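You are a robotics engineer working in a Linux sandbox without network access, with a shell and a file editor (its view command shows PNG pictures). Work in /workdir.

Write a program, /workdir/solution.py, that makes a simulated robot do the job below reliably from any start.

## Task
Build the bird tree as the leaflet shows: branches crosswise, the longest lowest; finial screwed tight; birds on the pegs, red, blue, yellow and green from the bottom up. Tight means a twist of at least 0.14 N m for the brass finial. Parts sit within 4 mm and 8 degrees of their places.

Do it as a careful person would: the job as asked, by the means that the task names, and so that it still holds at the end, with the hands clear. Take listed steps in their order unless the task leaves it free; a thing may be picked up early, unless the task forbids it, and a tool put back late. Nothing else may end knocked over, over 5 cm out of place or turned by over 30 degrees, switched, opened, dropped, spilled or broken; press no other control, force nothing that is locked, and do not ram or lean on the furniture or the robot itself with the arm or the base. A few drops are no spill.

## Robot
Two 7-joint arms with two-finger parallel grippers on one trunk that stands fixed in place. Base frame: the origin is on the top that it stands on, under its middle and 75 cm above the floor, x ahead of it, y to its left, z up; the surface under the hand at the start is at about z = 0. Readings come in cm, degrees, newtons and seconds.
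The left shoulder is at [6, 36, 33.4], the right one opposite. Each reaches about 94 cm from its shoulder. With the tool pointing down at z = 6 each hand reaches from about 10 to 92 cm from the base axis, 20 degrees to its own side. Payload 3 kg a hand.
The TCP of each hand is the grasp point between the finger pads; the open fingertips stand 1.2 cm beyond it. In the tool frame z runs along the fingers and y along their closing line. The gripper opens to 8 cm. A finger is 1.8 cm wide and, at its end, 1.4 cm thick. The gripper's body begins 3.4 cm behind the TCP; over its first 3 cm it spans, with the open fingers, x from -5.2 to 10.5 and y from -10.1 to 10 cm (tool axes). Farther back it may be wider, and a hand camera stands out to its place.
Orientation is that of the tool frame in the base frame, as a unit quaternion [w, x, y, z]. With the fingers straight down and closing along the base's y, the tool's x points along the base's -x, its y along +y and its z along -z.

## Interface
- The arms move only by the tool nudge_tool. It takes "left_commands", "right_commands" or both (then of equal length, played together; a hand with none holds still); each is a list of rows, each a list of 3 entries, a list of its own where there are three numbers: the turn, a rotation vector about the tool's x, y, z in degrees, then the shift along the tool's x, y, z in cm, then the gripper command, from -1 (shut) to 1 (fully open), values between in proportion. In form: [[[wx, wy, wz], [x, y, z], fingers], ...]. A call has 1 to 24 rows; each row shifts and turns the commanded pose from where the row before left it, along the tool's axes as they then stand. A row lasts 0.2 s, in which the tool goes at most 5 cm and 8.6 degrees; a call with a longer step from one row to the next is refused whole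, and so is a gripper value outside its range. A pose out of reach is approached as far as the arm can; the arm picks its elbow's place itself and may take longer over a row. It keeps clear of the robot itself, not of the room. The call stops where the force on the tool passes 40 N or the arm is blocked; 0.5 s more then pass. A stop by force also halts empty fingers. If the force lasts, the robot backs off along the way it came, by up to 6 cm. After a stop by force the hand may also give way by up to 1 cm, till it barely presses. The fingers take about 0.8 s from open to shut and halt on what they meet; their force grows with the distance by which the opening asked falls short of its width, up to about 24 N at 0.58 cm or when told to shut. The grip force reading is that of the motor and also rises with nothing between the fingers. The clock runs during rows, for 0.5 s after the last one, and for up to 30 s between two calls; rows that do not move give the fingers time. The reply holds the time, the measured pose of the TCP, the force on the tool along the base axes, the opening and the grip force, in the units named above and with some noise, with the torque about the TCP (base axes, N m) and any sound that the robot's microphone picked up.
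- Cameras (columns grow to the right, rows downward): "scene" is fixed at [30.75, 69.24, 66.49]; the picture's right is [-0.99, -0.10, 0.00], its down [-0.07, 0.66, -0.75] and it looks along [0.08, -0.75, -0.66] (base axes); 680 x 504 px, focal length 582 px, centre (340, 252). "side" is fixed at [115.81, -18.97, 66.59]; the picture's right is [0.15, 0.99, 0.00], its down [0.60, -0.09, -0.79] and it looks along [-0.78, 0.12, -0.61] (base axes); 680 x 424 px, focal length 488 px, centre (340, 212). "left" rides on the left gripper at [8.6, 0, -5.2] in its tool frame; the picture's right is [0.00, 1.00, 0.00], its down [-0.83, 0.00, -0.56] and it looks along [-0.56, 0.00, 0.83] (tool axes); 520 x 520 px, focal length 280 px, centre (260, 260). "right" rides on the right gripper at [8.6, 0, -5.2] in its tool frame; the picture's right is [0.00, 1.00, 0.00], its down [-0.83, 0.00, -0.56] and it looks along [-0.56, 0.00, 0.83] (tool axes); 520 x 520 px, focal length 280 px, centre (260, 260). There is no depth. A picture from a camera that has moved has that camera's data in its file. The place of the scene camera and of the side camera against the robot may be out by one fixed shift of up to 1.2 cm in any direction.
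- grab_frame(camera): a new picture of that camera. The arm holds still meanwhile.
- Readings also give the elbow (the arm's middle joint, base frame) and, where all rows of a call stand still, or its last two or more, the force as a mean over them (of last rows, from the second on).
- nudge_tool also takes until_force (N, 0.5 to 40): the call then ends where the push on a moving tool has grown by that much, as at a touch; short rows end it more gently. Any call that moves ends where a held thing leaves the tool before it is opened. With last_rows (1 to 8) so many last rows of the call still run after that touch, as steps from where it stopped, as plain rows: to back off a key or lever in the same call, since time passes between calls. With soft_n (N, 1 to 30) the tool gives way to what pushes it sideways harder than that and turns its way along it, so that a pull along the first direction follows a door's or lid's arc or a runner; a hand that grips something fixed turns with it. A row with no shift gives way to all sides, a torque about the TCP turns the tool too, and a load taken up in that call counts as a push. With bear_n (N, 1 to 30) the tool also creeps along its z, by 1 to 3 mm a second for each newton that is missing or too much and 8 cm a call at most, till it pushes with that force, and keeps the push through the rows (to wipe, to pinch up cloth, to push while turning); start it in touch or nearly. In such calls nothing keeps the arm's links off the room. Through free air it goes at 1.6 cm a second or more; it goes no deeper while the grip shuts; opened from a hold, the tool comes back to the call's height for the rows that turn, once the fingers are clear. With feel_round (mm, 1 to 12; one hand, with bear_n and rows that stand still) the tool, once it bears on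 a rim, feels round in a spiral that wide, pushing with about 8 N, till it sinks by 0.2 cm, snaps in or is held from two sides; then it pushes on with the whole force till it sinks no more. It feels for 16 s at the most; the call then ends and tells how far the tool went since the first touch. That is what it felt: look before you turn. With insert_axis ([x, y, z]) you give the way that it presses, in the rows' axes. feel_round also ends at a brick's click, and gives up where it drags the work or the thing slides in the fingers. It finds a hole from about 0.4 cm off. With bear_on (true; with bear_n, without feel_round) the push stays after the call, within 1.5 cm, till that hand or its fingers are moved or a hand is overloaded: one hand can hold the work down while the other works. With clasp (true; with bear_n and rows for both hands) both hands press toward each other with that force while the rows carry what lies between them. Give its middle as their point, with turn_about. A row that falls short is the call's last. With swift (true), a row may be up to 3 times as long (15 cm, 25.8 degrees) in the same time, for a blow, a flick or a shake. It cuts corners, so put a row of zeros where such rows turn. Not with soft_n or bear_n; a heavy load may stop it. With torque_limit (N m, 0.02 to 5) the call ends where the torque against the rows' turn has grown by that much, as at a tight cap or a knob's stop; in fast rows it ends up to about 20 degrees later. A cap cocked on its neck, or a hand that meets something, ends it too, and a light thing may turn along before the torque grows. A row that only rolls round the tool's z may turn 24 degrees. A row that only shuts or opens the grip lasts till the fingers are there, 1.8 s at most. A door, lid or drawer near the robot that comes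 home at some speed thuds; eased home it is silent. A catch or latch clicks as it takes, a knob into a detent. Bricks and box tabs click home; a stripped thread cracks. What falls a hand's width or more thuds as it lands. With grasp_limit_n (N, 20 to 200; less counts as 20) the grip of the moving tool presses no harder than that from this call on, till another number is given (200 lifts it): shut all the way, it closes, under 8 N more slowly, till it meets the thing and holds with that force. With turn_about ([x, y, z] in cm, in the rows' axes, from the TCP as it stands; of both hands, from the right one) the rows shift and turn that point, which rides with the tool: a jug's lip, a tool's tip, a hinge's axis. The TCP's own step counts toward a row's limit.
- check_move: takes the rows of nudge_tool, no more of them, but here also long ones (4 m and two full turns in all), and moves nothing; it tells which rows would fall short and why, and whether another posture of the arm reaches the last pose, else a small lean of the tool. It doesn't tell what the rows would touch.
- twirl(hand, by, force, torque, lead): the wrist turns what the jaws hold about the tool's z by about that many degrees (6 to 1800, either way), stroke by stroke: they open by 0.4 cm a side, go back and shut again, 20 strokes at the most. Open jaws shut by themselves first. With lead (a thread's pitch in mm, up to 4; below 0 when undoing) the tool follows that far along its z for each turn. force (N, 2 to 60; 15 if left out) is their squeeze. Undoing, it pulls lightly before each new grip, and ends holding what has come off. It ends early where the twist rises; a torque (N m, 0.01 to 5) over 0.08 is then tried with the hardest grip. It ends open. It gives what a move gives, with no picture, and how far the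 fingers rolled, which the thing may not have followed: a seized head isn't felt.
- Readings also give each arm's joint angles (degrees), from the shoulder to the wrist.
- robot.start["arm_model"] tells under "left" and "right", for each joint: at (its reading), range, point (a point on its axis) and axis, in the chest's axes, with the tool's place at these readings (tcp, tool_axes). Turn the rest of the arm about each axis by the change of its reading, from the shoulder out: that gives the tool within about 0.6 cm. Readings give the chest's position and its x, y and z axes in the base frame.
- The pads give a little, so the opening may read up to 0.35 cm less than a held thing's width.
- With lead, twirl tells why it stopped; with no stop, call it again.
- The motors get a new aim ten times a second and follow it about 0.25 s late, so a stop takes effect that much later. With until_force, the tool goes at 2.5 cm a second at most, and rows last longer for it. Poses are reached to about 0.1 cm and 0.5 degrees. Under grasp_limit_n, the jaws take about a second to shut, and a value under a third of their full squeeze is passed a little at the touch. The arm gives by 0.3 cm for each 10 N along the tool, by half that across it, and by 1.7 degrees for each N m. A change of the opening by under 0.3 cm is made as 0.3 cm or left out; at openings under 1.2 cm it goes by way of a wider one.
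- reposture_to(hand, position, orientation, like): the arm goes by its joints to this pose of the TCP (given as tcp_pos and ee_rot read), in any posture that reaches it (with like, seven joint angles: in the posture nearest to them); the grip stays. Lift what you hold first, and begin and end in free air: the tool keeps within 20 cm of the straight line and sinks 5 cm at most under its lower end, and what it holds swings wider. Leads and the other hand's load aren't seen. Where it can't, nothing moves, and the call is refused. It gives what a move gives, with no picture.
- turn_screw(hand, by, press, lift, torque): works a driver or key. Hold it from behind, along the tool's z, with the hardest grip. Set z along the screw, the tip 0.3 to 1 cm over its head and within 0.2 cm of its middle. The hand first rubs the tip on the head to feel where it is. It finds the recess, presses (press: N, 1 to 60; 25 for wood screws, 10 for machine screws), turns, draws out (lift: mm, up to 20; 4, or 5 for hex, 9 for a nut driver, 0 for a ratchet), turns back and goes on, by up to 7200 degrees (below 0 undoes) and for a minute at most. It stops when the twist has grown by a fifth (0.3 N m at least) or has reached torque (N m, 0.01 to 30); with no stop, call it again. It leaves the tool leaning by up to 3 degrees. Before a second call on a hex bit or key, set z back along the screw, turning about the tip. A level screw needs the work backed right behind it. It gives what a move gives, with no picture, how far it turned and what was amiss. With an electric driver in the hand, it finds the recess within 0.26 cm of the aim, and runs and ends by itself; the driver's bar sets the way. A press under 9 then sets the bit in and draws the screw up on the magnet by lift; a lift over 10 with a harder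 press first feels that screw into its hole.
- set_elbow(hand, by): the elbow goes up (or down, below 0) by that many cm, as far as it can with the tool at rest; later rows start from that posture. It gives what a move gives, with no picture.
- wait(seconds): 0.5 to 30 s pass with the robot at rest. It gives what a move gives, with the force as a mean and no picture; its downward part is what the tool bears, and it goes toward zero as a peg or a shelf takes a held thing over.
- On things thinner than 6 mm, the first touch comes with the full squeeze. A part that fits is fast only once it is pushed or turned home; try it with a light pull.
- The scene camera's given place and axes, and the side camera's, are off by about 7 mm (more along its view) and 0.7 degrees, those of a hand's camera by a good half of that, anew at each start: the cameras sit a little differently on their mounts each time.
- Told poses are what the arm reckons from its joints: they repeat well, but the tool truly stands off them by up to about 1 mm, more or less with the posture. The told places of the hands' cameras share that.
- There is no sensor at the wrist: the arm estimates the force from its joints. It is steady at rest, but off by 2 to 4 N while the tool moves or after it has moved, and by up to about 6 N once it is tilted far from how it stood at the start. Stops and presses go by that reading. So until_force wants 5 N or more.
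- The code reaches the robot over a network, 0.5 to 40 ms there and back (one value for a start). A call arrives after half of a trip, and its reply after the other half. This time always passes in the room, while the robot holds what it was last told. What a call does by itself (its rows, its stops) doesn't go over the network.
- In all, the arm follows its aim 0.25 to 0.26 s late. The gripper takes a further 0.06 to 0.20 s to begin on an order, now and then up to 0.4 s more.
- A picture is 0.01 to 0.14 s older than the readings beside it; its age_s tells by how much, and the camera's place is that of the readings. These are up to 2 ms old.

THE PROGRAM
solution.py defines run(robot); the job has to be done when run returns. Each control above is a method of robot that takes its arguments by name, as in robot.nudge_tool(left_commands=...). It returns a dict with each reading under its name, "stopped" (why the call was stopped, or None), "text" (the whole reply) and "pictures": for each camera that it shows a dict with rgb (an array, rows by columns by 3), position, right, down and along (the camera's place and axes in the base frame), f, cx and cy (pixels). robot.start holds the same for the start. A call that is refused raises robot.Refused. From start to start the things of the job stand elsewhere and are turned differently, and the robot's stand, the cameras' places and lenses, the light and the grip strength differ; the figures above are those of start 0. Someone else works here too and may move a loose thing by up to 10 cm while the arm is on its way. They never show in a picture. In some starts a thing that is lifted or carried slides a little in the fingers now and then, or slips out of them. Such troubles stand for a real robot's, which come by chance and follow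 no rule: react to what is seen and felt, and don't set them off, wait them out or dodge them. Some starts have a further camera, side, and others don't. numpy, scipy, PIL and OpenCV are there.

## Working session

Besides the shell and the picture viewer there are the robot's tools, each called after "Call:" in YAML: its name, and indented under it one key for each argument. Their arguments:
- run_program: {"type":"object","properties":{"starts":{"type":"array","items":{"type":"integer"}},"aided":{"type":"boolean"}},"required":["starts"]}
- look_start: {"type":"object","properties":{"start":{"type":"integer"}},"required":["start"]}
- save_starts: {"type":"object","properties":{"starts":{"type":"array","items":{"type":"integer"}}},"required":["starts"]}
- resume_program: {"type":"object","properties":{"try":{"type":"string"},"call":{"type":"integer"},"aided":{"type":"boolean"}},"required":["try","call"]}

Start 0 reads:
time: 0.0
left_tcp_pos: [54.42, 13.71, 31.11]
left_ee_rot: [0.0, 0.002, 1.0, 0.0]
left_ft_force: [0.0, 0.0, 0.0]
left_wrist_torque: [0.0, 0.0, 0.0]
left_width: 8.0
left_gripper_force: 0.0
left_joint angles: [20.0, -1.2, 4.7, 123.2, 0.1, 58.0, 24.5]
left_elbow: [12.89, 32.81, 65.22]
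right_tcp_pos: [41.73, -34.47, 31.6]
right_ee_rot: [0.0, 0.0, 1.0, 0.0]
right_ft_force: [0.0, 0.0, 0.0]
right_wrist_torque: [0.0, 0.0, 0.0]
right_width: 8.0
right_gripper_force: 0.1
right_joint angles: [2.3, -33.2, 0.1, 153.2, 0.1, 60.0, 2.4]
right_elbow: [-4.42, -36.4, 64.4]
chest position: [0.01, -0.01, 33.4]
chest axes: [[1.0, -0.0002, 0.0], [0.0002, 1.0, 0.0], [0.0, 0.0, 1.0]]
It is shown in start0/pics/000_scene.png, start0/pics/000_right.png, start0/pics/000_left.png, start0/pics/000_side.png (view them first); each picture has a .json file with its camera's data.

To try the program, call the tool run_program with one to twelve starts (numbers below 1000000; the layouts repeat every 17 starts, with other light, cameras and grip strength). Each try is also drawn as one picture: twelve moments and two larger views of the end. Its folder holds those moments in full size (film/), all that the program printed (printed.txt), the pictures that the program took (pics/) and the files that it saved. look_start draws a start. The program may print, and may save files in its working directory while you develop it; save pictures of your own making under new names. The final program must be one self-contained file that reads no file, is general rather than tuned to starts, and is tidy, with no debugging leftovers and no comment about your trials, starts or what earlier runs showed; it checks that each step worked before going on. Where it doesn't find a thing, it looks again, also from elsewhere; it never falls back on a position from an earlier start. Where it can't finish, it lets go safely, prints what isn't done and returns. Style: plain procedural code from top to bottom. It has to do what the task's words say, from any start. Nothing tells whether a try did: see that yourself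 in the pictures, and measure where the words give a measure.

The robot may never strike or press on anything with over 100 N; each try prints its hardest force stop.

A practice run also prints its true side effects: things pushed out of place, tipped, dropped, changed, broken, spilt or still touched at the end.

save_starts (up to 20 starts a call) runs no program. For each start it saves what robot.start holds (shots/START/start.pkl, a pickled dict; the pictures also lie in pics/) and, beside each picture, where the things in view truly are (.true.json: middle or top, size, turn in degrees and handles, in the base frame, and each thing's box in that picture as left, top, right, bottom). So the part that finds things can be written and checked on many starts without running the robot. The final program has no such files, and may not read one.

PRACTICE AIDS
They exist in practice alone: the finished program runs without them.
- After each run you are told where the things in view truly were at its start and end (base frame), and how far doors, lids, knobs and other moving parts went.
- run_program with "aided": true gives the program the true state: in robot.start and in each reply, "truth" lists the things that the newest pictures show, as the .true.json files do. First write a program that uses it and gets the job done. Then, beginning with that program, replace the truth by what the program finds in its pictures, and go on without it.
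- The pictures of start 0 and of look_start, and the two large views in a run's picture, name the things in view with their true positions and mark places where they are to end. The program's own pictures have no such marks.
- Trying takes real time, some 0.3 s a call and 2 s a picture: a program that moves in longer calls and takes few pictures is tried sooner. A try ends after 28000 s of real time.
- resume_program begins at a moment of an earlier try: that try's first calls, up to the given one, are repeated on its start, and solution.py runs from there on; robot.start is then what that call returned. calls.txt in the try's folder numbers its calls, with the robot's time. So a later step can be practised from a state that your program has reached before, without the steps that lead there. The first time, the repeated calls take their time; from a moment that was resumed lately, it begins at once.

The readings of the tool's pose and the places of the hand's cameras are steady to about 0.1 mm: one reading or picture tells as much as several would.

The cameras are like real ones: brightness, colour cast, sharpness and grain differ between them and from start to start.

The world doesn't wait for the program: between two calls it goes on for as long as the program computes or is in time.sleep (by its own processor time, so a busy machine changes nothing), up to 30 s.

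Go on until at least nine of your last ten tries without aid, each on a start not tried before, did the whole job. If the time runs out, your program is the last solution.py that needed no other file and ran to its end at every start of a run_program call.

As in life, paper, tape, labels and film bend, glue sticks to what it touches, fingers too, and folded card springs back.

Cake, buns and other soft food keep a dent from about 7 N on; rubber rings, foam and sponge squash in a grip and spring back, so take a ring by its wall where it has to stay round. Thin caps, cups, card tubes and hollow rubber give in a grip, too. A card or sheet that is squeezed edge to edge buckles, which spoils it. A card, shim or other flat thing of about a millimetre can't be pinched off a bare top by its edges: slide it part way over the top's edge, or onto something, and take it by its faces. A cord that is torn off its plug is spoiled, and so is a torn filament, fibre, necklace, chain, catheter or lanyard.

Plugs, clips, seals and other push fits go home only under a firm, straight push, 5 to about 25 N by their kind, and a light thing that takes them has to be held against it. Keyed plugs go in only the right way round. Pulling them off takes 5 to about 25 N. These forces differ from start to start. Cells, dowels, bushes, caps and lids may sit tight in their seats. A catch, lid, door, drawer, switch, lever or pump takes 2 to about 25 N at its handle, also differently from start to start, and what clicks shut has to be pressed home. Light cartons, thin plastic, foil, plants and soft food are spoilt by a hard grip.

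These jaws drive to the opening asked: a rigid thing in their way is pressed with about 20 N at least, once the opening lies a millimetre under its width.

```bash
cd /workdir; ls -laR . | head -50; cat start0/pics/*.json; nproc; free -g; python3 -c "import cv2, scipy, numpy, sys; print(cv2.__version__, scipy.__version__, numpy.__version__, sys.version)"; pip list 2>/dev/null
```

```text
.:
total 16
drwxr-xr-x  4 agent agent 4096 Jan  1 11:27 .
drwxr-xr-x 22 root  root  4096 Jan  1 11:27 ..
drwxr-xr-x  2 agent agent 4096 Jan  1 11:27 pics
drwxr-xr-x  3 agent agent 4096 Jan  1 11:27 start0

./pics:
total 8
drwxr-xr-x 2 agent agent 4096 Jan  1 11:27 .
drwxr-xr-x 4 agent agent 4096 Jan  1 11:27 ..

./start0:
total 12
drwxr-xr-x 3 agent agent 4096 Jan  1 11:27 .
drwxr-xr-x 4 agent agent 4096 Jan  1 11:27 ..
drwxr-xr-x 2 agent agent 4096 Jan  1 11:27 pics

./start0/pics:
total 1800
drwxr-xr-x 2 agent agent   4096 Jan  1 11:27 .
drwxr-xr-x 3 agent agent   4096 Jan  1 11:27 ..
-rw-r--r-- 1 agent agent    192 Jan  1  1970 000_left.json
-rw-r--r-- 1 agent agent 386994 Jan  1  1970 000_left.png
-rw-r--r-- 1 agent agent    193 Jan  1  1970 000_right.json
-rw-r--r-- 1 agent agent 343329 Jan  1  1970 000_right.png
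-rw-r--r-- 1 agent agent    195 Jan  1  1970 000_scene.json
-rw-r--r-- 1 agent agent 571040 Jan  1  1970 000_scene.png
-rw-r--r-- 1 agent agent    196 Jan  1  1970 000_side.json
-rw-r--r-- 1 agent agent 508720 Jan  1  1970 000_side.png
{"position": [45.84, 13.81, 36.34], "right": [0.0021, 1.0, 0.001], "down": [0.8276, -0.0023, 0.5614], "along": [0.5614, -0.0004, -0.8276], "f": 280.0, "cx": 260.0, "cy": 260.0, "age_s": 0.036}{"position": [33.12, -34.57, 36.81], "right": [-0.0002, 1.0, 0.0001], "down": [0.8276, 0.0001, 0.5614], "along": [0.5614, 0.0002, -0.8276], "f": 280.0, "cx": 260.0, "cy": 260.0, "age_s": 0.056}{"position": [30.75, 69.24, 66.49], "right": [-0.9949, -0.1009, 0.0], "down": [-0.0664, 0.655, -0.7527], "along": [0.0759, -0.7489, -0.6584], "f": 582.3, "cx": 340.0, "cy": 252.0, "age_s": 0.039}{"position": [115.81, -18.97, 66.59], "right": [0.1531, 0.9882, 0.0], "down": [0.6006, -0.0931, -0.7941], "along": [-0.7848, 0.1216, -0.6078], "f": 488.4, "cx": 340.0, "cy": 212.0, "age_s": 0.089}2
               total        used        free      shared  buff/cache   available
Mem:               3           0           3           0           0           3
Swap:              0           0           0
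4.12.0 1.16.1 2.3.5 3.13.15 (main, Aug  5 2026, 12:25:43) [GCC 15.3.0]
```

View /workdir/start0/pics/000_scene.png

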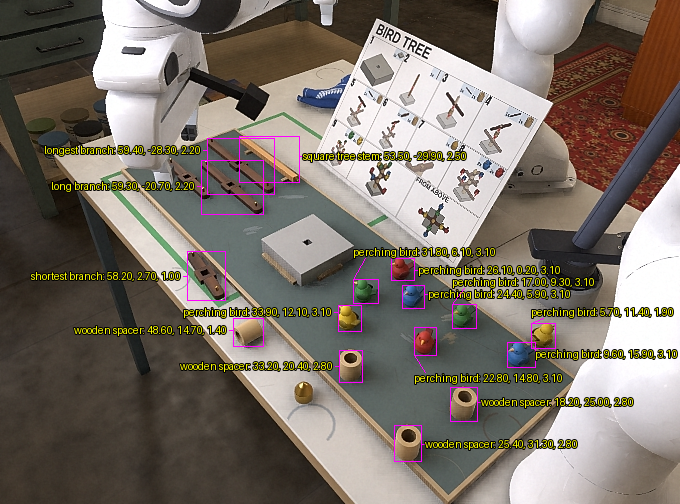

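View /workdir/start0/pics/000_right.png

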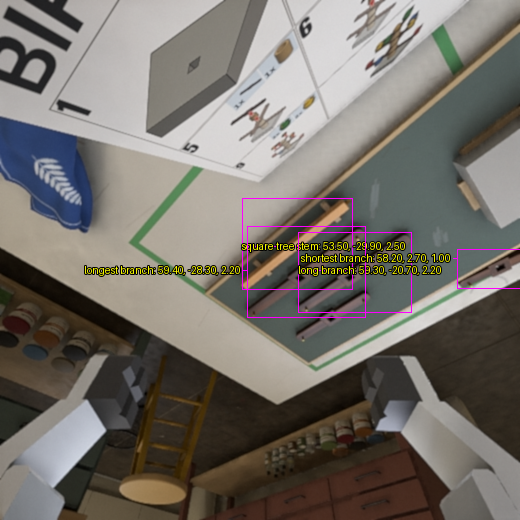

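View /workdir/start0/pics/000_left.png

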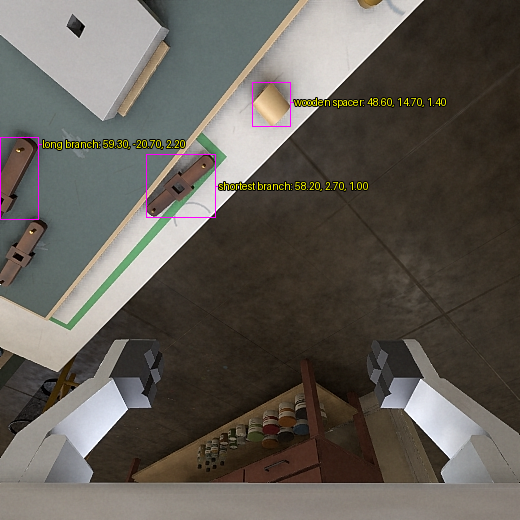

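View /workdir/start0/pics/000_side.png

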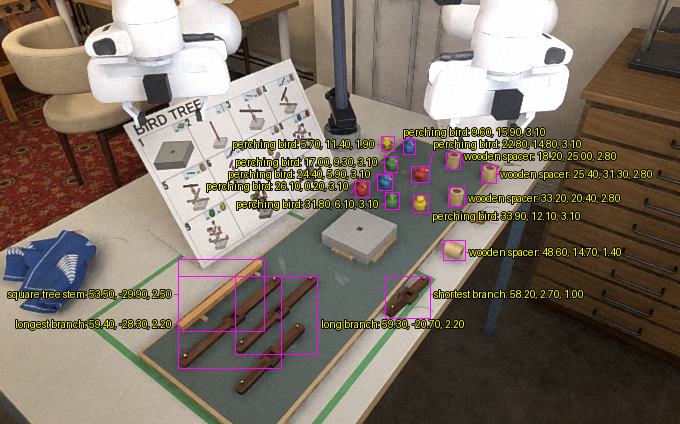

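Call:
save_starts:
  starts: [0,1,2,3,4,5,6,7,8,9,10,11,12,13,14,15,16]

```text
shots/0: start.pkl, pics/000_scene.true.json, pics/000_right.true.json, pics/000_left.true.json, pics/000_side.true.json
shots/1: start.pkl, pics/000_scene.true.json, pics/000_right.true.json, pics/000_left.true.json, pics/000_side.true.json
shots/2: start.pkl, pics/000_scene.true.json, pics/000_right.true.json, pics/000_left.true.json, pics/000_side.true.json
shots/3: start.pkl, pics/000_scene.true.json, pics/000_right.true.json, pics/000_left.true.json, pics/000_side.true.json
shots/4: start.pkl, pics/000_scene.true.json, pics/000_right.true.json, pics/000_left.true.json, pics/000_side.true.json
shots/5: start.pkl, pics/000_scene.true.json, pics/000_right.true.json, pics/000_left.true.json, pics/000_side.true.json
shots/6: start.pkl, pics/000_scene.true.json, pics/000_right.true.json, pics/000_left.true.json, pics/000_side.true.json
shots/7: start.pkl, pics/000_scene.true.json, pics/000_right.true.json, pics/000_left.true.json, pics/000_side.true.json
shots/8: start.pkl, pics/000_scene.true.json, pics/000_right.true.json, pics/000_left.true.json, pics/000_side.true.json
shots/9: start.pkl, pics/000_scene.true.json, pics/000_right.true.json, pics/000_left.true.json, pics/000_side.true.json
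shots/10: start.pkl, pics/000_scene.true.json, pics/000_right.true.json, pics/000_left.true.json, pics/000_side.true.json
shots/11: start.pkl, pics/000_scene.true.json, pics/000_right.true.json, pics/000_left.true.json, pics/000_side.true.json
shots/12: start.pkl, pics/000_scene.true.json, pics/000_right.true.json, pics/000_left.true.json, pics/000_side.true.json
shots/13: start.pkl, pics/000_scene.true.json, pics/000_right.true.json, pics/000_left.true.json, pics/000_side.true.json
shots/14: start.pkl, pics/000_scene.true.json, pics/000_right.true.json, pics/000_left.true.json, pics/000_side.true.json
shots/15: start.pkl, pics/000_scene.true.json, pics/000_right.true.json, pics/000_left.true.json, pics/000_side.true.json
shots/16: start.pkl, pics/000_scene.true.json, pics/000_right.true.json, pics/000_left.true.json, pics/000_side.true.json
```

```bash
cd /workdir; ls -R shots/0; for f in shots/0/pics/*.true.json; do echo $f; cat $f; echo; done; python3 -c "
import pickle
s=pickle.load(open('shots/0/start.pkl','rb'))
for k,v in s.items():
    if k=='pictures':
        for c,p in v.items(): print(c,{a:(b.shape if a=='rgb' else b) for a,b in p.items()})
    else: print(k,':',v)
"
```

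```text
shots/0:
pics
start.pkl

shots/0/pics:
000_left.json
000_left.png
000_left.true.json
000_right.json
000_right.png
000_right.true.json
000_scene.json
000_scene.png
000_scene.true.json
000_side.json
000_side.png
000_side.true.json
shots/0/pics/000_left.true.json
{"time_s": 0.0, "things": [{"name": "square tree stem", "centre": [53.5, -29.9, 2.5], "size": [1.2, 1.2, 20.0], "yaw": -32.0, "tilt": 90, "foot_top_z": [1.9, 3.1]}, {"name": "wooden spacer", "centre": [48.6, 14.7, 1.4], "size": [3.0, 3.0, 3.2], "yaw": -45.0, "tilt": 90, "foot_top_z": [-0.6, 3.3], "box": [252, 82, 290, 126]}, {"name": "perching bird", "centre": [26.1, 0.2, 3.1], "size": [2.7, 3.6, 3.7], "yaw": 110.0, "tilt": 0, "foot_top_z": [1.2, 4.9]}, {"name": "perching bird", "centre": [22.8, 14.8, 3.1], "size": [2.7, 3.6, 3.7], "yaw": 160.0, "tilt": 0, "foot_top_z": [1.2, 4.9]}, {"name": "perching bird", "centre": [9.6, 15.9, 3.1], "size": [2.7, 3.6, 3.7], "yaw": 112.0, "tilt": 0, "foot_top_z": [1.2, 4.9]}, {"name": "wooden spacer", "centre": [33.2, 20.4, 2.8], "size": [3.0, 3.0, 3.2], "yaw": -52.0, "tilt": 0, "foot_top_z": [1.2, 4.4]}, {"name": "long branch", "centre": [59.3, -20.7, 2.2], "size": [20.0, 2.8, 1.9], "yaw": 135.0, "tilt": 0, "foot_top_z": [1.2, 3.1], "box": [0, 137, 38, 219]}, {"name": "perching bird", "centre": [24.4, 5.9, 3.1], "size": [2.7, 3.6, 3.7], "yaw": 134.0, "tilt": 0, "foot_top_z": [1.2, 4.9]}, {"name": "longest branch", "centre": [59.4, -28.3, 2.2], "size": [23.0, 2.8, 1.9], "yaw": 135.0, "tilt": 0, "foot_top_z": [1.2, 3.1]}, {"name": "wooden spacer", "centre": [18.2, 25.0, 2.8], "size": [3.0, 3.0, 3.2], "yaw": 161.0, "tilt": 0, "foot_top_z": [1.2, 4.4]}, {"name": "perching bird", "centre": [33.9, 12.1, 3.1], "size": [2.7, 3.6, 3.7], "yaw": 51.0, "tilt": 0, "foot_top_z": [1.2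, 4.9]}, {"name": "perching bird", "centre": [5.7, 11.4, 1.9], "size": [2.7, 3.6, 3.7], "yaw": -58.0, "tilt": 0, "foot_top_z": [0.0, 3.7]}, {"name": "perching bird", "centre": [17.0, 9.3, 3.1], "size": [2.7, 3.6, 3.7], "yaw": 124.0, "tilt": 0, "foot_top_z": [1.2, 4.9]}, {"name": "wooden spacer", "centre": [25.4, 31.3, 2.8], "size": [3.0, 3.0, 3.2], "yaw": 140.0, "tilt": 0, "foot_top_z": [1.2, 4.4]}, {"name": "shortest branch", "centre": [58.2, 2.7, 1.0], "size": [12.0, 2.8, 1.9], "yaw": 128.0, "tilt": 0, "foot_top_z": [0.0, 1.9], "box": [146, 154, 215, 217]}, {"name": "perching bird", "centre": [31.8, 6.1, 3.1], "size": [2.7, 3.6, 3.7], "yaw": 74.0, "tilt": 0, "foot_top_z": [1.2, 4.9]}]}
shots/0/pics/000_right.true.json
{"time_s": 0.0, "things": [{"name": "square tree stem", "centre": [53.5, -29.9, 2.5], "size": [1.2, 1.2, 20.0], "yaw": -32.0, "tilt": 90, "foot_top_z": [1.9, 3.1], "box": [242, 198, 352, 289]}, {"name": "wooden spacer", "centre": [48.6, 14.7, 1.4], "size": [3.0, 3.0, 3.2], "yaw": -45.0, "tilt": 90, "foot_top_z": [-0.6, 3.3]}, {"name": "perching bird", "centre": [26.1, 0.2, 3.1], "size": [2.7, 3.6, 3.7], "yaw": 110.0, "tilt": 0, "foot_top_z": [1.2, 4.9]}, {"name": "perching bird", "centre": [22.8, 14.8, 3.1], "size": [2.7, 3.6, 3.7], "yaw": 160.0, "tilt": 0, "foot_top_z": [1.2, 4.9]}, {"name": "perching bird", "centre": [9.6, 15.9, 3.1], "size": [2.7, 3.6, 3.7], "yaw": 112.0, "tilt": 0, "foot_top_z": [1.2, 4.9]}, {"name": "wooden spacer", "centre": [33.2, 20.4, 2.8], "size": [3.0, 3.0, 3.2], "yaw": -52.0, "tilt": 0, "foot_top_z": [1.2, 4.4]}, {"name": "long branch", "centre": [59.3, -20.7, 2.2], "size": [20.0, 2.8, 1.9], "yaw": 135.0, "tilt": 0, "foot_top_z": [1.2, 3.1], "box": [298, 232, 411, 312]}, {"name": "perching bird", "centre": [24.4, 5.9, 3.1], "size":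 [2.7, 3.6, 3.7], "yaw": 134.0, "tilt": 0, "foot_top_z": [1.2, 4.9]}, {"name": "longest branch", "centre": [59.4, -28.3, 2.2], "size": [23.0, 2.8, 1.9], "yaw": 135.0, "tilt": 0, "foot_top_z": [1.2, 3.1], "box": [247, 226, 365, 317]}, {"name": "wooden spacer", "centre": [18.2, 25.0, 2.8], "size": [3.0, 3.0, 3.2], "yaw": 161.0, "tilt": 0, "foot_top_z": [1.2, 4.4]}, {"name": "perching bird", "centre": [33.9, 12.1, 3.1], "size": [2.7, 3.6, 3.7], "yaw": 51.0, "tilt": 0, "foot_top_z": [1.2, 4.9]}, {"name": "perching bird", "centre": [5.7, 11.4, 1.9], "size": [2.7, 3.6, 3.7], "yaw": -58.0, "tilt": 0, "foot_top_z": [0.0, 3.7]}, {"name": "perching bird", "centre": [17.0, 9.3, 3.1], "size": [2.7, 3.6, 3.7], "yaw": 124.0, "tilt": 0, "foot_top_z": [1.2, 4.9]}, {"name": "wooden spacer", "centre": [25.4, 31.3, 2.8], "size": [3.0, 3.0, 3.2], "yaw": 140.0, "tilt": 0, "foot_top_z": [1.2, 4.4]}, {"name": "shortest branch", "centre": [58.2, 2.7, 1.0], "size": [12.0, 2.8, 1.9], "yaw": 128.0, "tilt": 0, "foot_top_z": [0.0, 1.9], "box": [457, 249, 520, 288]}, {"name": "perching bird", "centre": [31.8, 6.1, 3.1], "size": [2.7, 3.6, 3.7], "yaw": 74.0, "tilt": 0, "foot_top_z": [1.2, 4.9]}]}
shots/0/pics/000_scene.true.json
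{"time_s": 0.0, "things": [{"name": "square tree stem", "centre": [53.5, -29.9, 2.5], "size": [1.2, 1.2, 20.0], "yaw": -32.0, "tilt": 90, "foot_top_z": [1.9, 3.1], "box": [239, 136, 299, 182]}, {"name": "wooden spacer", "centre": [48.6, 14.7, 1.4], "size": [3.0, 3.0, 3.2], "yaw": -45.0, "tilt": 90, "foot_top_z": [-0.6, 3.3], "box": [233, 318, 263, 346]}, {"name": "perching bird", "centre": [26.1, 0.2, 3.1], "size": [2.7, 3.6, 3.7], "yaw": 110.0, "tilt": 0, "foot_top_z": [1.2, 4.9], "box": [391, 258, 414, 280]}, {"name": "perching bird", "centre": [22.8, 14.8, 3.1], "size": [2.7, 3.6, 3.7], "yaw": 160.0, "tilt": 0, "foot_top_z": [1.2, 4.9], "box": [414, 327, 436, 355]}, {"name": "perching bird", "centre": [9.6, 15.9, 3.1], "size": [2.7, 3.6, 3.7], "yaw": 112.0, "tilt": 0, "foot_top_z": [1.2, 4.9], "box": [507, 342, 535, 367]}, {"name": "wooden spacer", "centre": [33.2, 20.4, 2.8], "size": [3.0, 3.0, 3.2], "yaw": -52.0, "tilt": 0, "foot_top_z": [1.2, 4.4], "box": [339, 350, 362, 382]}, {"name": "long branch", "centre": [59.3, -20.7, 2.2], "size": [20.0, 2.8, 1.9], "yaw": 135.0, "tilt": 0, "foot_top_z": [1.2, 3.1], "box": [201, 160, 263, 214]}, {"name": "perching bird", "centre": [24.4, 5.9, 3.1], "size": [2.7, 3.6, 3.7], "yaw": 134.0, "tilt": 0, "foot_top_z": [1.2, 4.9], "box": [402, 285, 424, 308]}, {"name": "longest branch", "centre": [59.4, -28.3, 2.2], "size": [23.0, 2.8, 1.9], "yaw": 135.0, "tilt": 0, "foot_top_z": [1.2, 3.1], "box": [207, 138, 274, 194]}, {"name": "wooden spacer", "centre": [18.2, 25.0, 2.8], "size": [3.0, 3.0, 3.2], "yaw": 161.0, "tilt": 0, "foot_top_z": [1.2, 4.4], "box": [450, 387, 477, 421]}, {"name": "perching bird", "centre": [33.9, 12.1, 3.1], "size": [2.7, 3.6, 3.7], "yaw": 51.0, "tilt": 0, "foot_top_z": [1.2, 4.9], "box": [338, 305, 361, 331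]}, {"name": "perching bird", "centre": [5.7, 11.4, 1.9], "size": [2.7, 3.6, 3.7], "yaw": -58.0, "tilt": 0, "foot_top_z": [0.0, 3.7], "box": [531, 323, 555, 348]}, {"name": "perching bird", "centre": [17.0, 9.3, 3.1], "size": [2.7, 3.6, 3.7], "yaw": 124.0, "tilt": 0, "foot_top_z": [1.2, 4.9], "box": [452, 304, 476, 328]}, {"name": "wooden spacer", "centre": [25.4, 31.3, 2.8], "size": [3.0, 3.0, 3.2], "yaw": 140.0, "tilt": 0, "foot_top_z": [1.2, 4.4], "box": [394, 425, 421, 461]}, {"name": "shortest branch", "centre": [58.2, 2.7, 1.0], "size": [12.0, 2.8, 1.9], "yaw": 128.0, "tilt": 0, "foot_top_z": [0.0, 1.9], "box": [187, 251, 225, 300]}, {"name": "perching bird", "centre": [31.8, 6.1, 3.1], "size": [2.7, 3.6, 3.7], "yaw": 74.0, "tilt": 0, "foot_top_z": [1.2, 4.9], "box": [353, 279, 378, 303]}]}
shots/0/pics/000_side.true.json
{"time_s": 0.0, "things": [{"name": "square tree stem", "centre": [53.5, -29.9, 2.5], "size": [1.2, 1.2, 20.0], "yaw": -32.0, "tilt": 90, "foot_top_z": [1.9, 3.1], "box": [178, 259, 264, 331]}, {"name": "wooden spacer", "centre": [48.6, 14.7, 1.4], "size": [3.0, 3.0, 3.2], "yaw": -45.0, "tilt": 90, "foot_top_z": [-0.6, 3.3], "box": [443, 240, 465, 260]}, {"name": "perching bird", "centre": [26.1, 0.2, 3.1], "size": [2.7, 3.6, 3.7], "yaw": 110.0, "tilt": 0, "foot_top_z": [1.2, 4.9], "box": [355, 181, 369, 197]}, {"name": "perching bird", "centre": [22.8, 14.8, 3.1], "size": [2.7, 3.6, 3.7], "yaw": 160.0, "tilt": 0, "foot_top_z": [1.2, 4.9], "box": [411, 166, 429, 182]}, {"name": "perching bird", "centre": [9.6, 15.9, 3.1], "size": [2.7, 3.6, 3.7], "yaw": 112.0, "tilt": 0, "foot_top_z": [1.2, 4.9], "box": [403, 139, 415, 154]}, {"name": "wooden spacer", "centre": [33.2, 20.4, 2.8], "size": [3.0, 3.0, 3.2], "yaw": -52.0, "tilt": 0, "foot_top_z": [1.2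, 4.4], "box": [448, 187, 464, 206]}, {"name": "long branch", "centre": [59.3, -20.7, 2.2], "size": [20.0, 2.8, 1.9], "yaw": 135.0, "tilt": 0, "foot_top_z": [1.2, 3.1], "box": [235, 276, 317, 354]}, {"name": "perching bird", "centre": [24.4, 5.9, 3.1], "size": [2.7, 3.6, 3.7], "yaw": 134.0, "tilt": 0, "foot_top_z": [1.2, 4.9], "box": [377, 174, 392, 190]}, {"name": "longest branch", "centre": [59.4, -28.3, 2.2], "size": [23.0, 2.8, 1.9], "yaw": 135.0, "tilt": 0, "foot_top_z": [1.2, 3.1], "box": [178, 276, 281, 368]}, {"name": "wooden spacer", "centre": [18.2, 25.0, 2.8], "size": [3.0, 3.0, 3.2], "yaw": 161.0, "tilt": 0, "foot_top_z": [1.2, 4.4], "box": [446, 152, 460, 169]}, {"name": "perching bird", "centre": [33.9, 12.1, 3.1], "size": [2.7, 3.6, 3.7], "yaw": 51.0, "tilt": 0, "foot_top_z": [1.2, 4.9], "box": [413, 195, 428, 212]}, {"name": "perching bird", "centre": [5.7, 11.4, 1.9], "size": [2.7, 3.6, 3.7], "yaw": -58.0, "tilt": 0, "foot_top_z": [0.0, 3.7], "box": [381, 136, 394, 151]}, {"name": "perching bird", "centre": [17.0, 9.3, 3.1], "size": [2.7, 3.6, 3.7], "yaw": 124.0, "tilt": 0, "foot_top_z": [1.2, 4.9], "box": [384, 156, 397, 172]}, {"name": "wooden spacer", "centre": [25.4, 31.3, 2.8], "size": [3.0, 3.0, 3.2], "yaw": 140.0, "tilt": 0, "foot_top_z": [1.2, 4.4], "box": [481, 165, 496, 183]}, {"name": "shortest branch", "centre": [58.2, 2.7, 1.0], "size": [12.0, 2.8, 1.9], "yaw": 128.0, "tilt": 0, "foot_top_z": [0.0, 1.9], "box": [385, 276, 430, 318]}, {"name": "perching bird", "centre": [31.8, 6.1, 3.1], "size": [2.7, 3.6, 3.7], "yaw": 74.0, "tilt": 0, "foot_top_z": [1.2, 4.9], "box": [385, 192, 399, 209]}]}
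stopped : None
text : time: 0.0
left_tcp_pos: [54.42, 13.71, 31.11]
left_ee_rot: [0.0, 0.002, 1.0, 0.0]
left_ft_force: [0.0, 0.0, 0.0]
left_wrist_torque: [0.0, 0.0, 0.0]
left_width: 8.0
left_gripper_force: 0.0
left_joint angles: [20.0, -1.2, 4.7, 123.2, 0.1, 58.0, 24.5]
left_elbow: [12.89, 32.81, 65.22]
right_tcp_pos: [41.73, -34.47, 31.6]
right_ee_rot: [0.0, 0.0, 1.0, 0.0]
right_ft_force: [0.0, 0.0, 0.0]
right_wrist_torque: [0.0, 0.0, 0.0]
right_width: 8.0
right_gripper_force: 0.1
right_joint angles: [2.3, -33.2, 0.1, 153.2, 0.1, 60.0, 2.4]
right_elbow: [-4.42, -36.4, 64.4]
chest position: [0.01, -0.01, 33.4]
chest axes: [[1.0, -0.0002, 0.0], [0.0002, 1.0, 0.0], [0.0, 0.0, 1.0]]
time : 0.0
left_tcp_pos : [54.42, 13.71, 31.11]
left_ee_rot : [0.0, 0.002, 1.0, 0.0]
left_ft_force : [0.0, 0.0, 0.0]
left_wrist_torque : [0.0, 0.0, 0.0]
left_width : 8.0
left_gripper_force : 0.0
left_joint angles : [20.0, -1.2, 4.7, 123.2, 0.1, 58.0, 24.5]
left_elbow : [12.89, 32.81, 65.22]
right_tcp_pos : [41.73, -34.47, 31.6]
right_ee_rot : [0.0, 0.0, 1.0, 0.0]
right_ft_force : [0.0, 0.0, 0.0]
right_wrist_torque : [0.0, 0.0, 0.0]
right_width : 8.0
right_gripper_force : 0.1
right_joint angles : [2.3, -33.2, 0.1, 153.2, 0.1, 60.0, 2.4]
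right_elbow : [-4.42, -36.4, 64.4]
chest position : [0.01, -0.01, 33.4]
chest axes : [[1.0, -0.0002, 0.0], [0.0002, 1.0, 0.0], [0.0, 0.0, 1.0]]
scene {'position': array([30.75, 69.24, 66.49]), 'right': array([-0.9949, -0.1009,  0.    ]), 'down': array([-0.0664,  0.655 , -0.7527]), 'along': array([ 0.0759, -0.7489, -0.6584]), 'f': 582.3, 'cx': 340.0, 'cy': 252.0, 'age_s': 0.039, 'rgb': (504, 680, 3)}
right {'position': array([ 33.12, -34.57,  36.81]), 'right': array([-2.e-04,  1.e+00,  1.e-04]), 'down': array([8.276e-01, 1.000e-04, 5.614e-01]), 'along': array([ 5.614e-01,  2.000e-04, -8.276e-01]), 'f': 280.0, 'cx': 260.0, 'cy': 260.0, 'age_s': 0.056, 'rgb': (520, 520, 3)}
left {'position': array([45.84, 13.81, 36.34]), 'right': array([0.0021, 1.    , 0.001 ]), 'down': array([ 0.8276, -0.0023,  0.5614]), 'along': array([ 5.614e-01, -4.000e-04, -8.276e-01]), 'f': 280.0, 'cx': 260.0, 'cy': 260.0, 'age_s': 0.036, 'rgb': (520, 520, 3)}
side {'position': array([115.81, -18.97,  66.59]), 'right': array([0.1531, 0.9882, 0.    ]), 'down': array([ 0.6006, -0.0931, -0.7941]), 'along': array([-0.7848,  0.1216, -0.6078]), 'f': 488.4, 'cx': 340.0, 'cy': 212.0, 'age_s': 0.089, 'rgb': (424, 680, 3)}
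arm_model : {'left': {'at': [19.98, -1.23, 4.72, 123.22, 0.11, 58.03, 24.51], 'range': [[-164.0, 164.0], [-99.0, 99.0], [-164.0, 164.0], [6.0, 174.0], [-164.0, 164.0], [-33.0, 179.0], [-209.0, 119.0]], 'point': [[6.0, 36.0, 0.0], [6.0, 36.0, 0.0], [5.36, 36.23, 31.6], [12.85, 32.79, 31.77], [46.42, 17.37, 18.42], [46.42, 17.37, 18.42], [54.42, 13.7, 7.72]], 'axis': [[0.0, 0.0, -1.0], [0.3417, 0.9398, 0.0], [0.0202, -0.0074, -0.9998], [0.4179, 0.9085, 0.0018], [-0.7709, 0.3536, 0.5299], [0.417, 0.9089, 0.0002], [0.0003, -0.0004, 1.0]], 'slides': [False, False, False, False, False, False, False], 'tcp': [54.41, 13.71, -2.28], 'tool_axes': [[-1.0, 0.0024, 0.0003], [0.0024, 1.0, 0.0004], [-0.0003, 0.0004, -1.0]]}, 'right': {'at': [2.3, -33.23, 0.15, 153.24, 0.08, 60.01, 2.37], 'range': [[-164.0, 164.0], [-99.0, 99.0], [-164.0, 164.0], [6.0, 174.0], [-164.0, 164.0], [-33.0, 179.0], [-209.0, 119.0]], 'point': [[6.0, -36.0, 0.0], [6.0, -36.0, 0.0], [-11.3, -36.69, 26.44], [-4.41, -36.4, 30.96], [32.94, -34.83, 18.9], [32.94, -34.83, 18.9], [41.73, -34.47, 8.19]], 'axis': [[0.0, 0.0, 1.0], [-0.0401, 0.9992, 0.0], [-0.5476, -0.022, 0.8364], [-0.0423, 0.9991, -0.0014], [0.8652, 0.0359, -0.5001], [-0.0415, 0.9991, -0.0002], [-0.0003, -0.0002, -1.0]], 'slides': [False, False, False, False, False, False, False], 'tcp': [41.72, -34.47, -1.81], 'tool_axes': [[-1.0, -0.0001, 0.0003], [-0.0001, 1.0, -0.0002], [-0.0003, -0.0002, -1.0]]}}
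```

```bash
cd /workdir; mkdir -p dev; cat > dev/m1.py <<'E'
import pickle, numpy as np, cv2
from PIL import Image
for k in range(0,17,4):
    ims=[]
    for i in range(k,min(k+4,17)):
        s=pickle.load(open(f'shots/{i}/start.pkl','rb'))
        im=s['pictures']['scene']['rgb'].copy()
        c=np.zeros((560,760,3),np.uint8); c[:im.shape[0],:im.shape[1]]=im[:560,:760]
        cv2.putText(c,str(i),(10,30),0,1,(255,255,0),2)
        ims.append(c)
    while len(ims)<4: ims.append(np.zeros_like(ims[0]))
    Image.fromarray(np.vstack([np.hstack(ims[:2]),np.hstack(ims[2:])])).save(f'dev/sc{k}.png')
for i in range(17):
    s=pickle.load(open(f'shots/{i}/start.pkl','rb'))
    print(i,s['left_tcp_pos'],s['right_tcp_pos'],s['left_ee_rot'],s['right_ee_rot'],s['chest position'],{c:(p['rgb'].shape,p['f'],p['position'].tolist()) for c,p in s['pictures'].items()})
E
python3 dev/m1.py
```

```text
0 [54.42, 13.71, 31.11] [41.73, -34.47, 31.6] [0.0, 0.002, 1.0, 0.0] [0.0, 0.0, 1.0, 0.0] [0.01, -0.01, 33.4] {'scene': ((504, 680, 3), 582.3, [30.75, 69.24, 66.49]), 'right': ((520, 520, 3), 280.0, [33.12, -34.57, 36.81]), 'left': ((520, 520, 3), 280.0, [45.84, 13.81, 36.34]), 'side': ((424, 680, 3), 488.4, [115.81, -18.97, 66.59])}
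1 [57.25, 3.06, 28.04] [45.1, -44.39, 25.54] [0.0, -0.002, 1.0, 0.0] [0.001, 0.002, 1.0, 0.0] [0.0, -0.01, 33.4] {'scene': ((504, 680, 3), 692.4, [109.97, -108.98, 86.13]), 'right': ((520, 520, 3), 280.0, [36.39, -44.43, 30.74]), 'left': ((520, 520, 3), 280.0, [48.71, 2.97, 33.25]), 'side': ((424, 680, 3), 523.8, [106.53, 44.39, 67.42])}
2 [54.27, 3.13, 30.58] [32.85, -41.76, 31.24] [-0.001, 0.001, 1.0, 0.001] [0.0, 0.0, 1.0, 0.0] [-0.01, 0.0, 33.4] {'scene': ((504, 680, 3), 609.0, [113.09, 40.49, 67.8]), 'right': ((520, 520, 3), 280.0, [24.28, -41.84, 36.46]), 'left': ((520, 520, 3), 280.0, [45.66, 3.23, 35.8]), 'side': ((424, 680, 3), 520.0, [95.58, -86.92, 67.79])}
3 [48.48, 2.19, 28.36] [47.78, -44.93, 33.68] [0.0, 0.0, 1.0, 0.0] [0.0, 0.0, 1.0, 0.0] [-0.01, -0.0, 33.38] {'scene': ((504, 680, 3), 580.3, [99.11, -57.37, 85.32]), 'right': ((520, 520, 3), 280.0, [39.21, -44.98, 38.91]), 'left': ((520, 520, 3), 280.0, [39.81, 2.24, 33.55]), 'side': ((424, 680, 3), 582.5, [125.75, 59.51, 88.93])}
4 [66.05, 3.23, 25.74] [43.07, -47.61, 33.03] [0.0, 0.001, 1.0, 0.0] [0.0, 0.0, 1.0, -0.001] [-0.01, 0.0, 33.39] {'scene': ((504, 680, 3), 495.7, [75.08, -72.71, 84.86]), 'right': ((520, 520, 3), 280.0, [34.4, -47.54, 38.22]), 'left': ((520, 520, 3), 280.0, [57.35, 3.16, 30.93]), 'side': ((424, 680, 3), 582.5, [149.41, -120.05, 103.69])}
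5 [54.53, 2.49, 35.13] [39.5, -38.5, 35.85] [0.0, 0.0, 1.0, 0.0] [0.0, 0.0, 1.0, 0.0] [-0.02, 0.01, 33.4] {'scene': ((504, 680, 3), 592.4, [92.04, -66.32, 84.68]), 'right': ((520, 520, 3), 280.0, [30.8, -38.51, 41.06]), 'left': ((520, 520, 3), 280.0, [45.95, 2.44, 40.32]), 'side': ((424, 680, 3), 501.6, [98.38, 51.11, 63.99])}
6 [59.54, 3.42, 35.54] [49.58, -45.34, 25.86] [0.0, 0.0, 1.0, 0.001] [0.0, 0.0, 1.0, 0.0] [-0.01, 0.01, 33.4] {'scene': ((504, 680, 3), 638.0, [105.75, -63.81, 77.25]), 'right': ((520, 520, 3), 280.0, [40.91, -45.44, 31.08]), 'left': ((520, 520, 3), 280.0, [51.03, 3.45, 40.76]), 'side': ((424, 680, 3), 582.5, [107.73, 38.02, 69.1])}
7 [66.99, 5.12, 25.55] [44.62, -46.54, 34.43] [0.0, 0.0, 1.0, 0.0] [0.001, 0.001, 1.0, 0.001] [0.0, 0.01, 33.42] {'scene': ((504, 680, 3), 570.7, [93.96, -70.9, 86.77]), 'right': ((520, 520, 3), 280.0, [36.05, -46.55, 39.65]), 'left': ((520, 520, 3), 280.0, [58.31, 5.23, 30.76]), 'side': ((424, 680, 3), 582.5, [129.15, -127.99, 124.41])}
8 [55.77, -4.5, 26.1] [42.13, -36.84, 29.88] [0.0, 0.0, 1.0, 0.0] [0.001, -0.002, 1.0, -0.001] [0.01, -0.02, 33.39] {'scene': ((504, 680, 3), 506.6, [82.18, -76.96, 80.6]), 'right': ((520, 520, 3), 280.0, [33.61, -36.87, 35.11]), 'left': ((520, 520, 3), 280.0, [47.07, -4.39, 31.28]), 'side': ((424, 680, 3), 582.5, [143.08, -100.62, 131.47])}
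9 [55.02, -5.18, 28.89] [41.47, -52.86, 28.77] [0.002, 0.001, 1.0, 0.0] [0.0, 0.001, 1.0, 0.0] [0.0, -0.0, 33.41] {'scene': ((504, 680, 3), 692.4, [101.55, -110.64, 85.27]), 'right': ((520, 520, 3), 280.0, [32.81, -52.76, 33.97]), 'left': ((520, 520, 3), 280.0, [46.31, -5.25, 34.06]), 'side': ((424, 680, 3), 437.3, [79.06, 57.15, 66.68])}
10 [53.16, -1.63, 36.39] [37.83, -37.83, 32.96] [0.0, 0.0, 1.0, 0.0] [0.001, 0.0, 1.0, -0.001] [-0.0, 0.02, 33.39] {'scene': ((504, 680, 3), 692.4, [114.62, -89.72, 104.49]), 'right': ((520, 520, 3), 280.0, [29.21, -37.93, 38.19]), 'left': ((520, 520, 3), 280.0, [44.56, -1.58, 41.61]), 'side': ((424, 680, 3), 582.5, [106.19, 63.52, 104.5])}
11 [51.74, 0.74, 27.43] [43.41, -51.3, 32.57] [0.0, 0.0, 1.0, 0.0] [0.0, 0.0, 1.0, 0.0] [-0.02, -0.0, 33.41] {'scene': ((504, 680, 3), 529.3, [91.25, 46.73, 85.83]), 'right': ((520, 520, 3), 280.0, [34.7, -51.28, 37.79]), 'left': ((520, 520, 3), 280.0, [43.13, 0.67, 32.62]), 'side': ((424, 680, 3), 529.0, [105.22, -68.4, 85.88])}
12 [53.61, 1.65, 25.74] [37.12, -41.36, 29.26] [0.0, 0.0, 1.0, 0.0] [0.001, 0.001, 1.0, -0.001] [-0.02, 0.01, 33.41] {'scene': ((504, 680, 3), 523.7, [72.93, -90.38, 66.65]), 'right': ((520, 520, 3), 280.0, [28.36, -41.39, 34.45]), 'left': ((520, 520, 3), 280.0, [45.07, 1.6, 30.93]), 'side': ((424, 680, 3), 582.5, [139.38, -133.39, 99.73])}
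13 [61.53, 14.45, 28.9] [56.13, -41.62, 27.67] [0.0, 0.0, 1.0, 0.0] [0.0, 0.0, 1.0, 0.0] [0.02, -0.0, 33.41] {'scene': ((504, 680, 3), 489.6, [23.75, 68.31, 72.68]), 'right': ((520, 520, 3), 280.0, [47.42, -41.66, 32.92]), 'left': ((520, 520, 3), 280.0, [52.97, 14.41, 34.11]), 'side': ((424, 680, 3), 440.4, [108.33, -34.97, 72.73])}
14 [57.2, 53.47, 25.8] [40.59, -48.77, 29.83] [0.0, 0.0, 1.0, 0.0] [0.0, 0.0, 1.0, 0.0] [0.0, -0.01, 33.39] {'scene': ((504, 680, 3), 652.4, [102.13, 61.42, 82.86]), 'right': ((520, 520, 3), 280.0, [32.05, -48.79, 35.08]), 'left': ((520, 520, 3), 280.0, [48.54, 53.57, 30.97]), 'side': ((424, 680, 3), 492.1, [98.74, -77.98, 71.65])}
15 [61.89, 1.97, 28.66] [40.56, -48.02, 30.9] [0.0, 0.0, 1.0, 0.0] [0.0, 0.0, 1.0, 0.0] [-0.02, -0.01, 33.4] {'scene': ((504, 680, 3), 692.4, [107.59, -104.39, 92.41]), 'right': ((520, 520, 3), 280.0, [31.98, -47.94, 36.12]), 'left': ((520, 520, 3), 280.0, [53.17, 2.01, 33.88]), 'side': ((424, 680, 3), 486.7, [102.34, 41.09, 71.9])}
16 [63.38, 2.1, 33.26] [45.85, -49.1, 29.42] [0.0, 0.0, 1.0, 0.0] [0.0, 0.0, 1.0, -0.001] [0.0, 0.01, 33.39] {'scene': ((504, 680, 3), 559.6, [96.35, -68.39, 85.67]), 'right': ((520, 520, 3), 280.0, [37.24, -49.05, 34.62]), 'left': ((520, 520, 3), 280.0, [54.65, 2.11, 38.45]), 'side': ((424, 680, 3), 505.7, [0.49, -3.17, 85.59])}
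```

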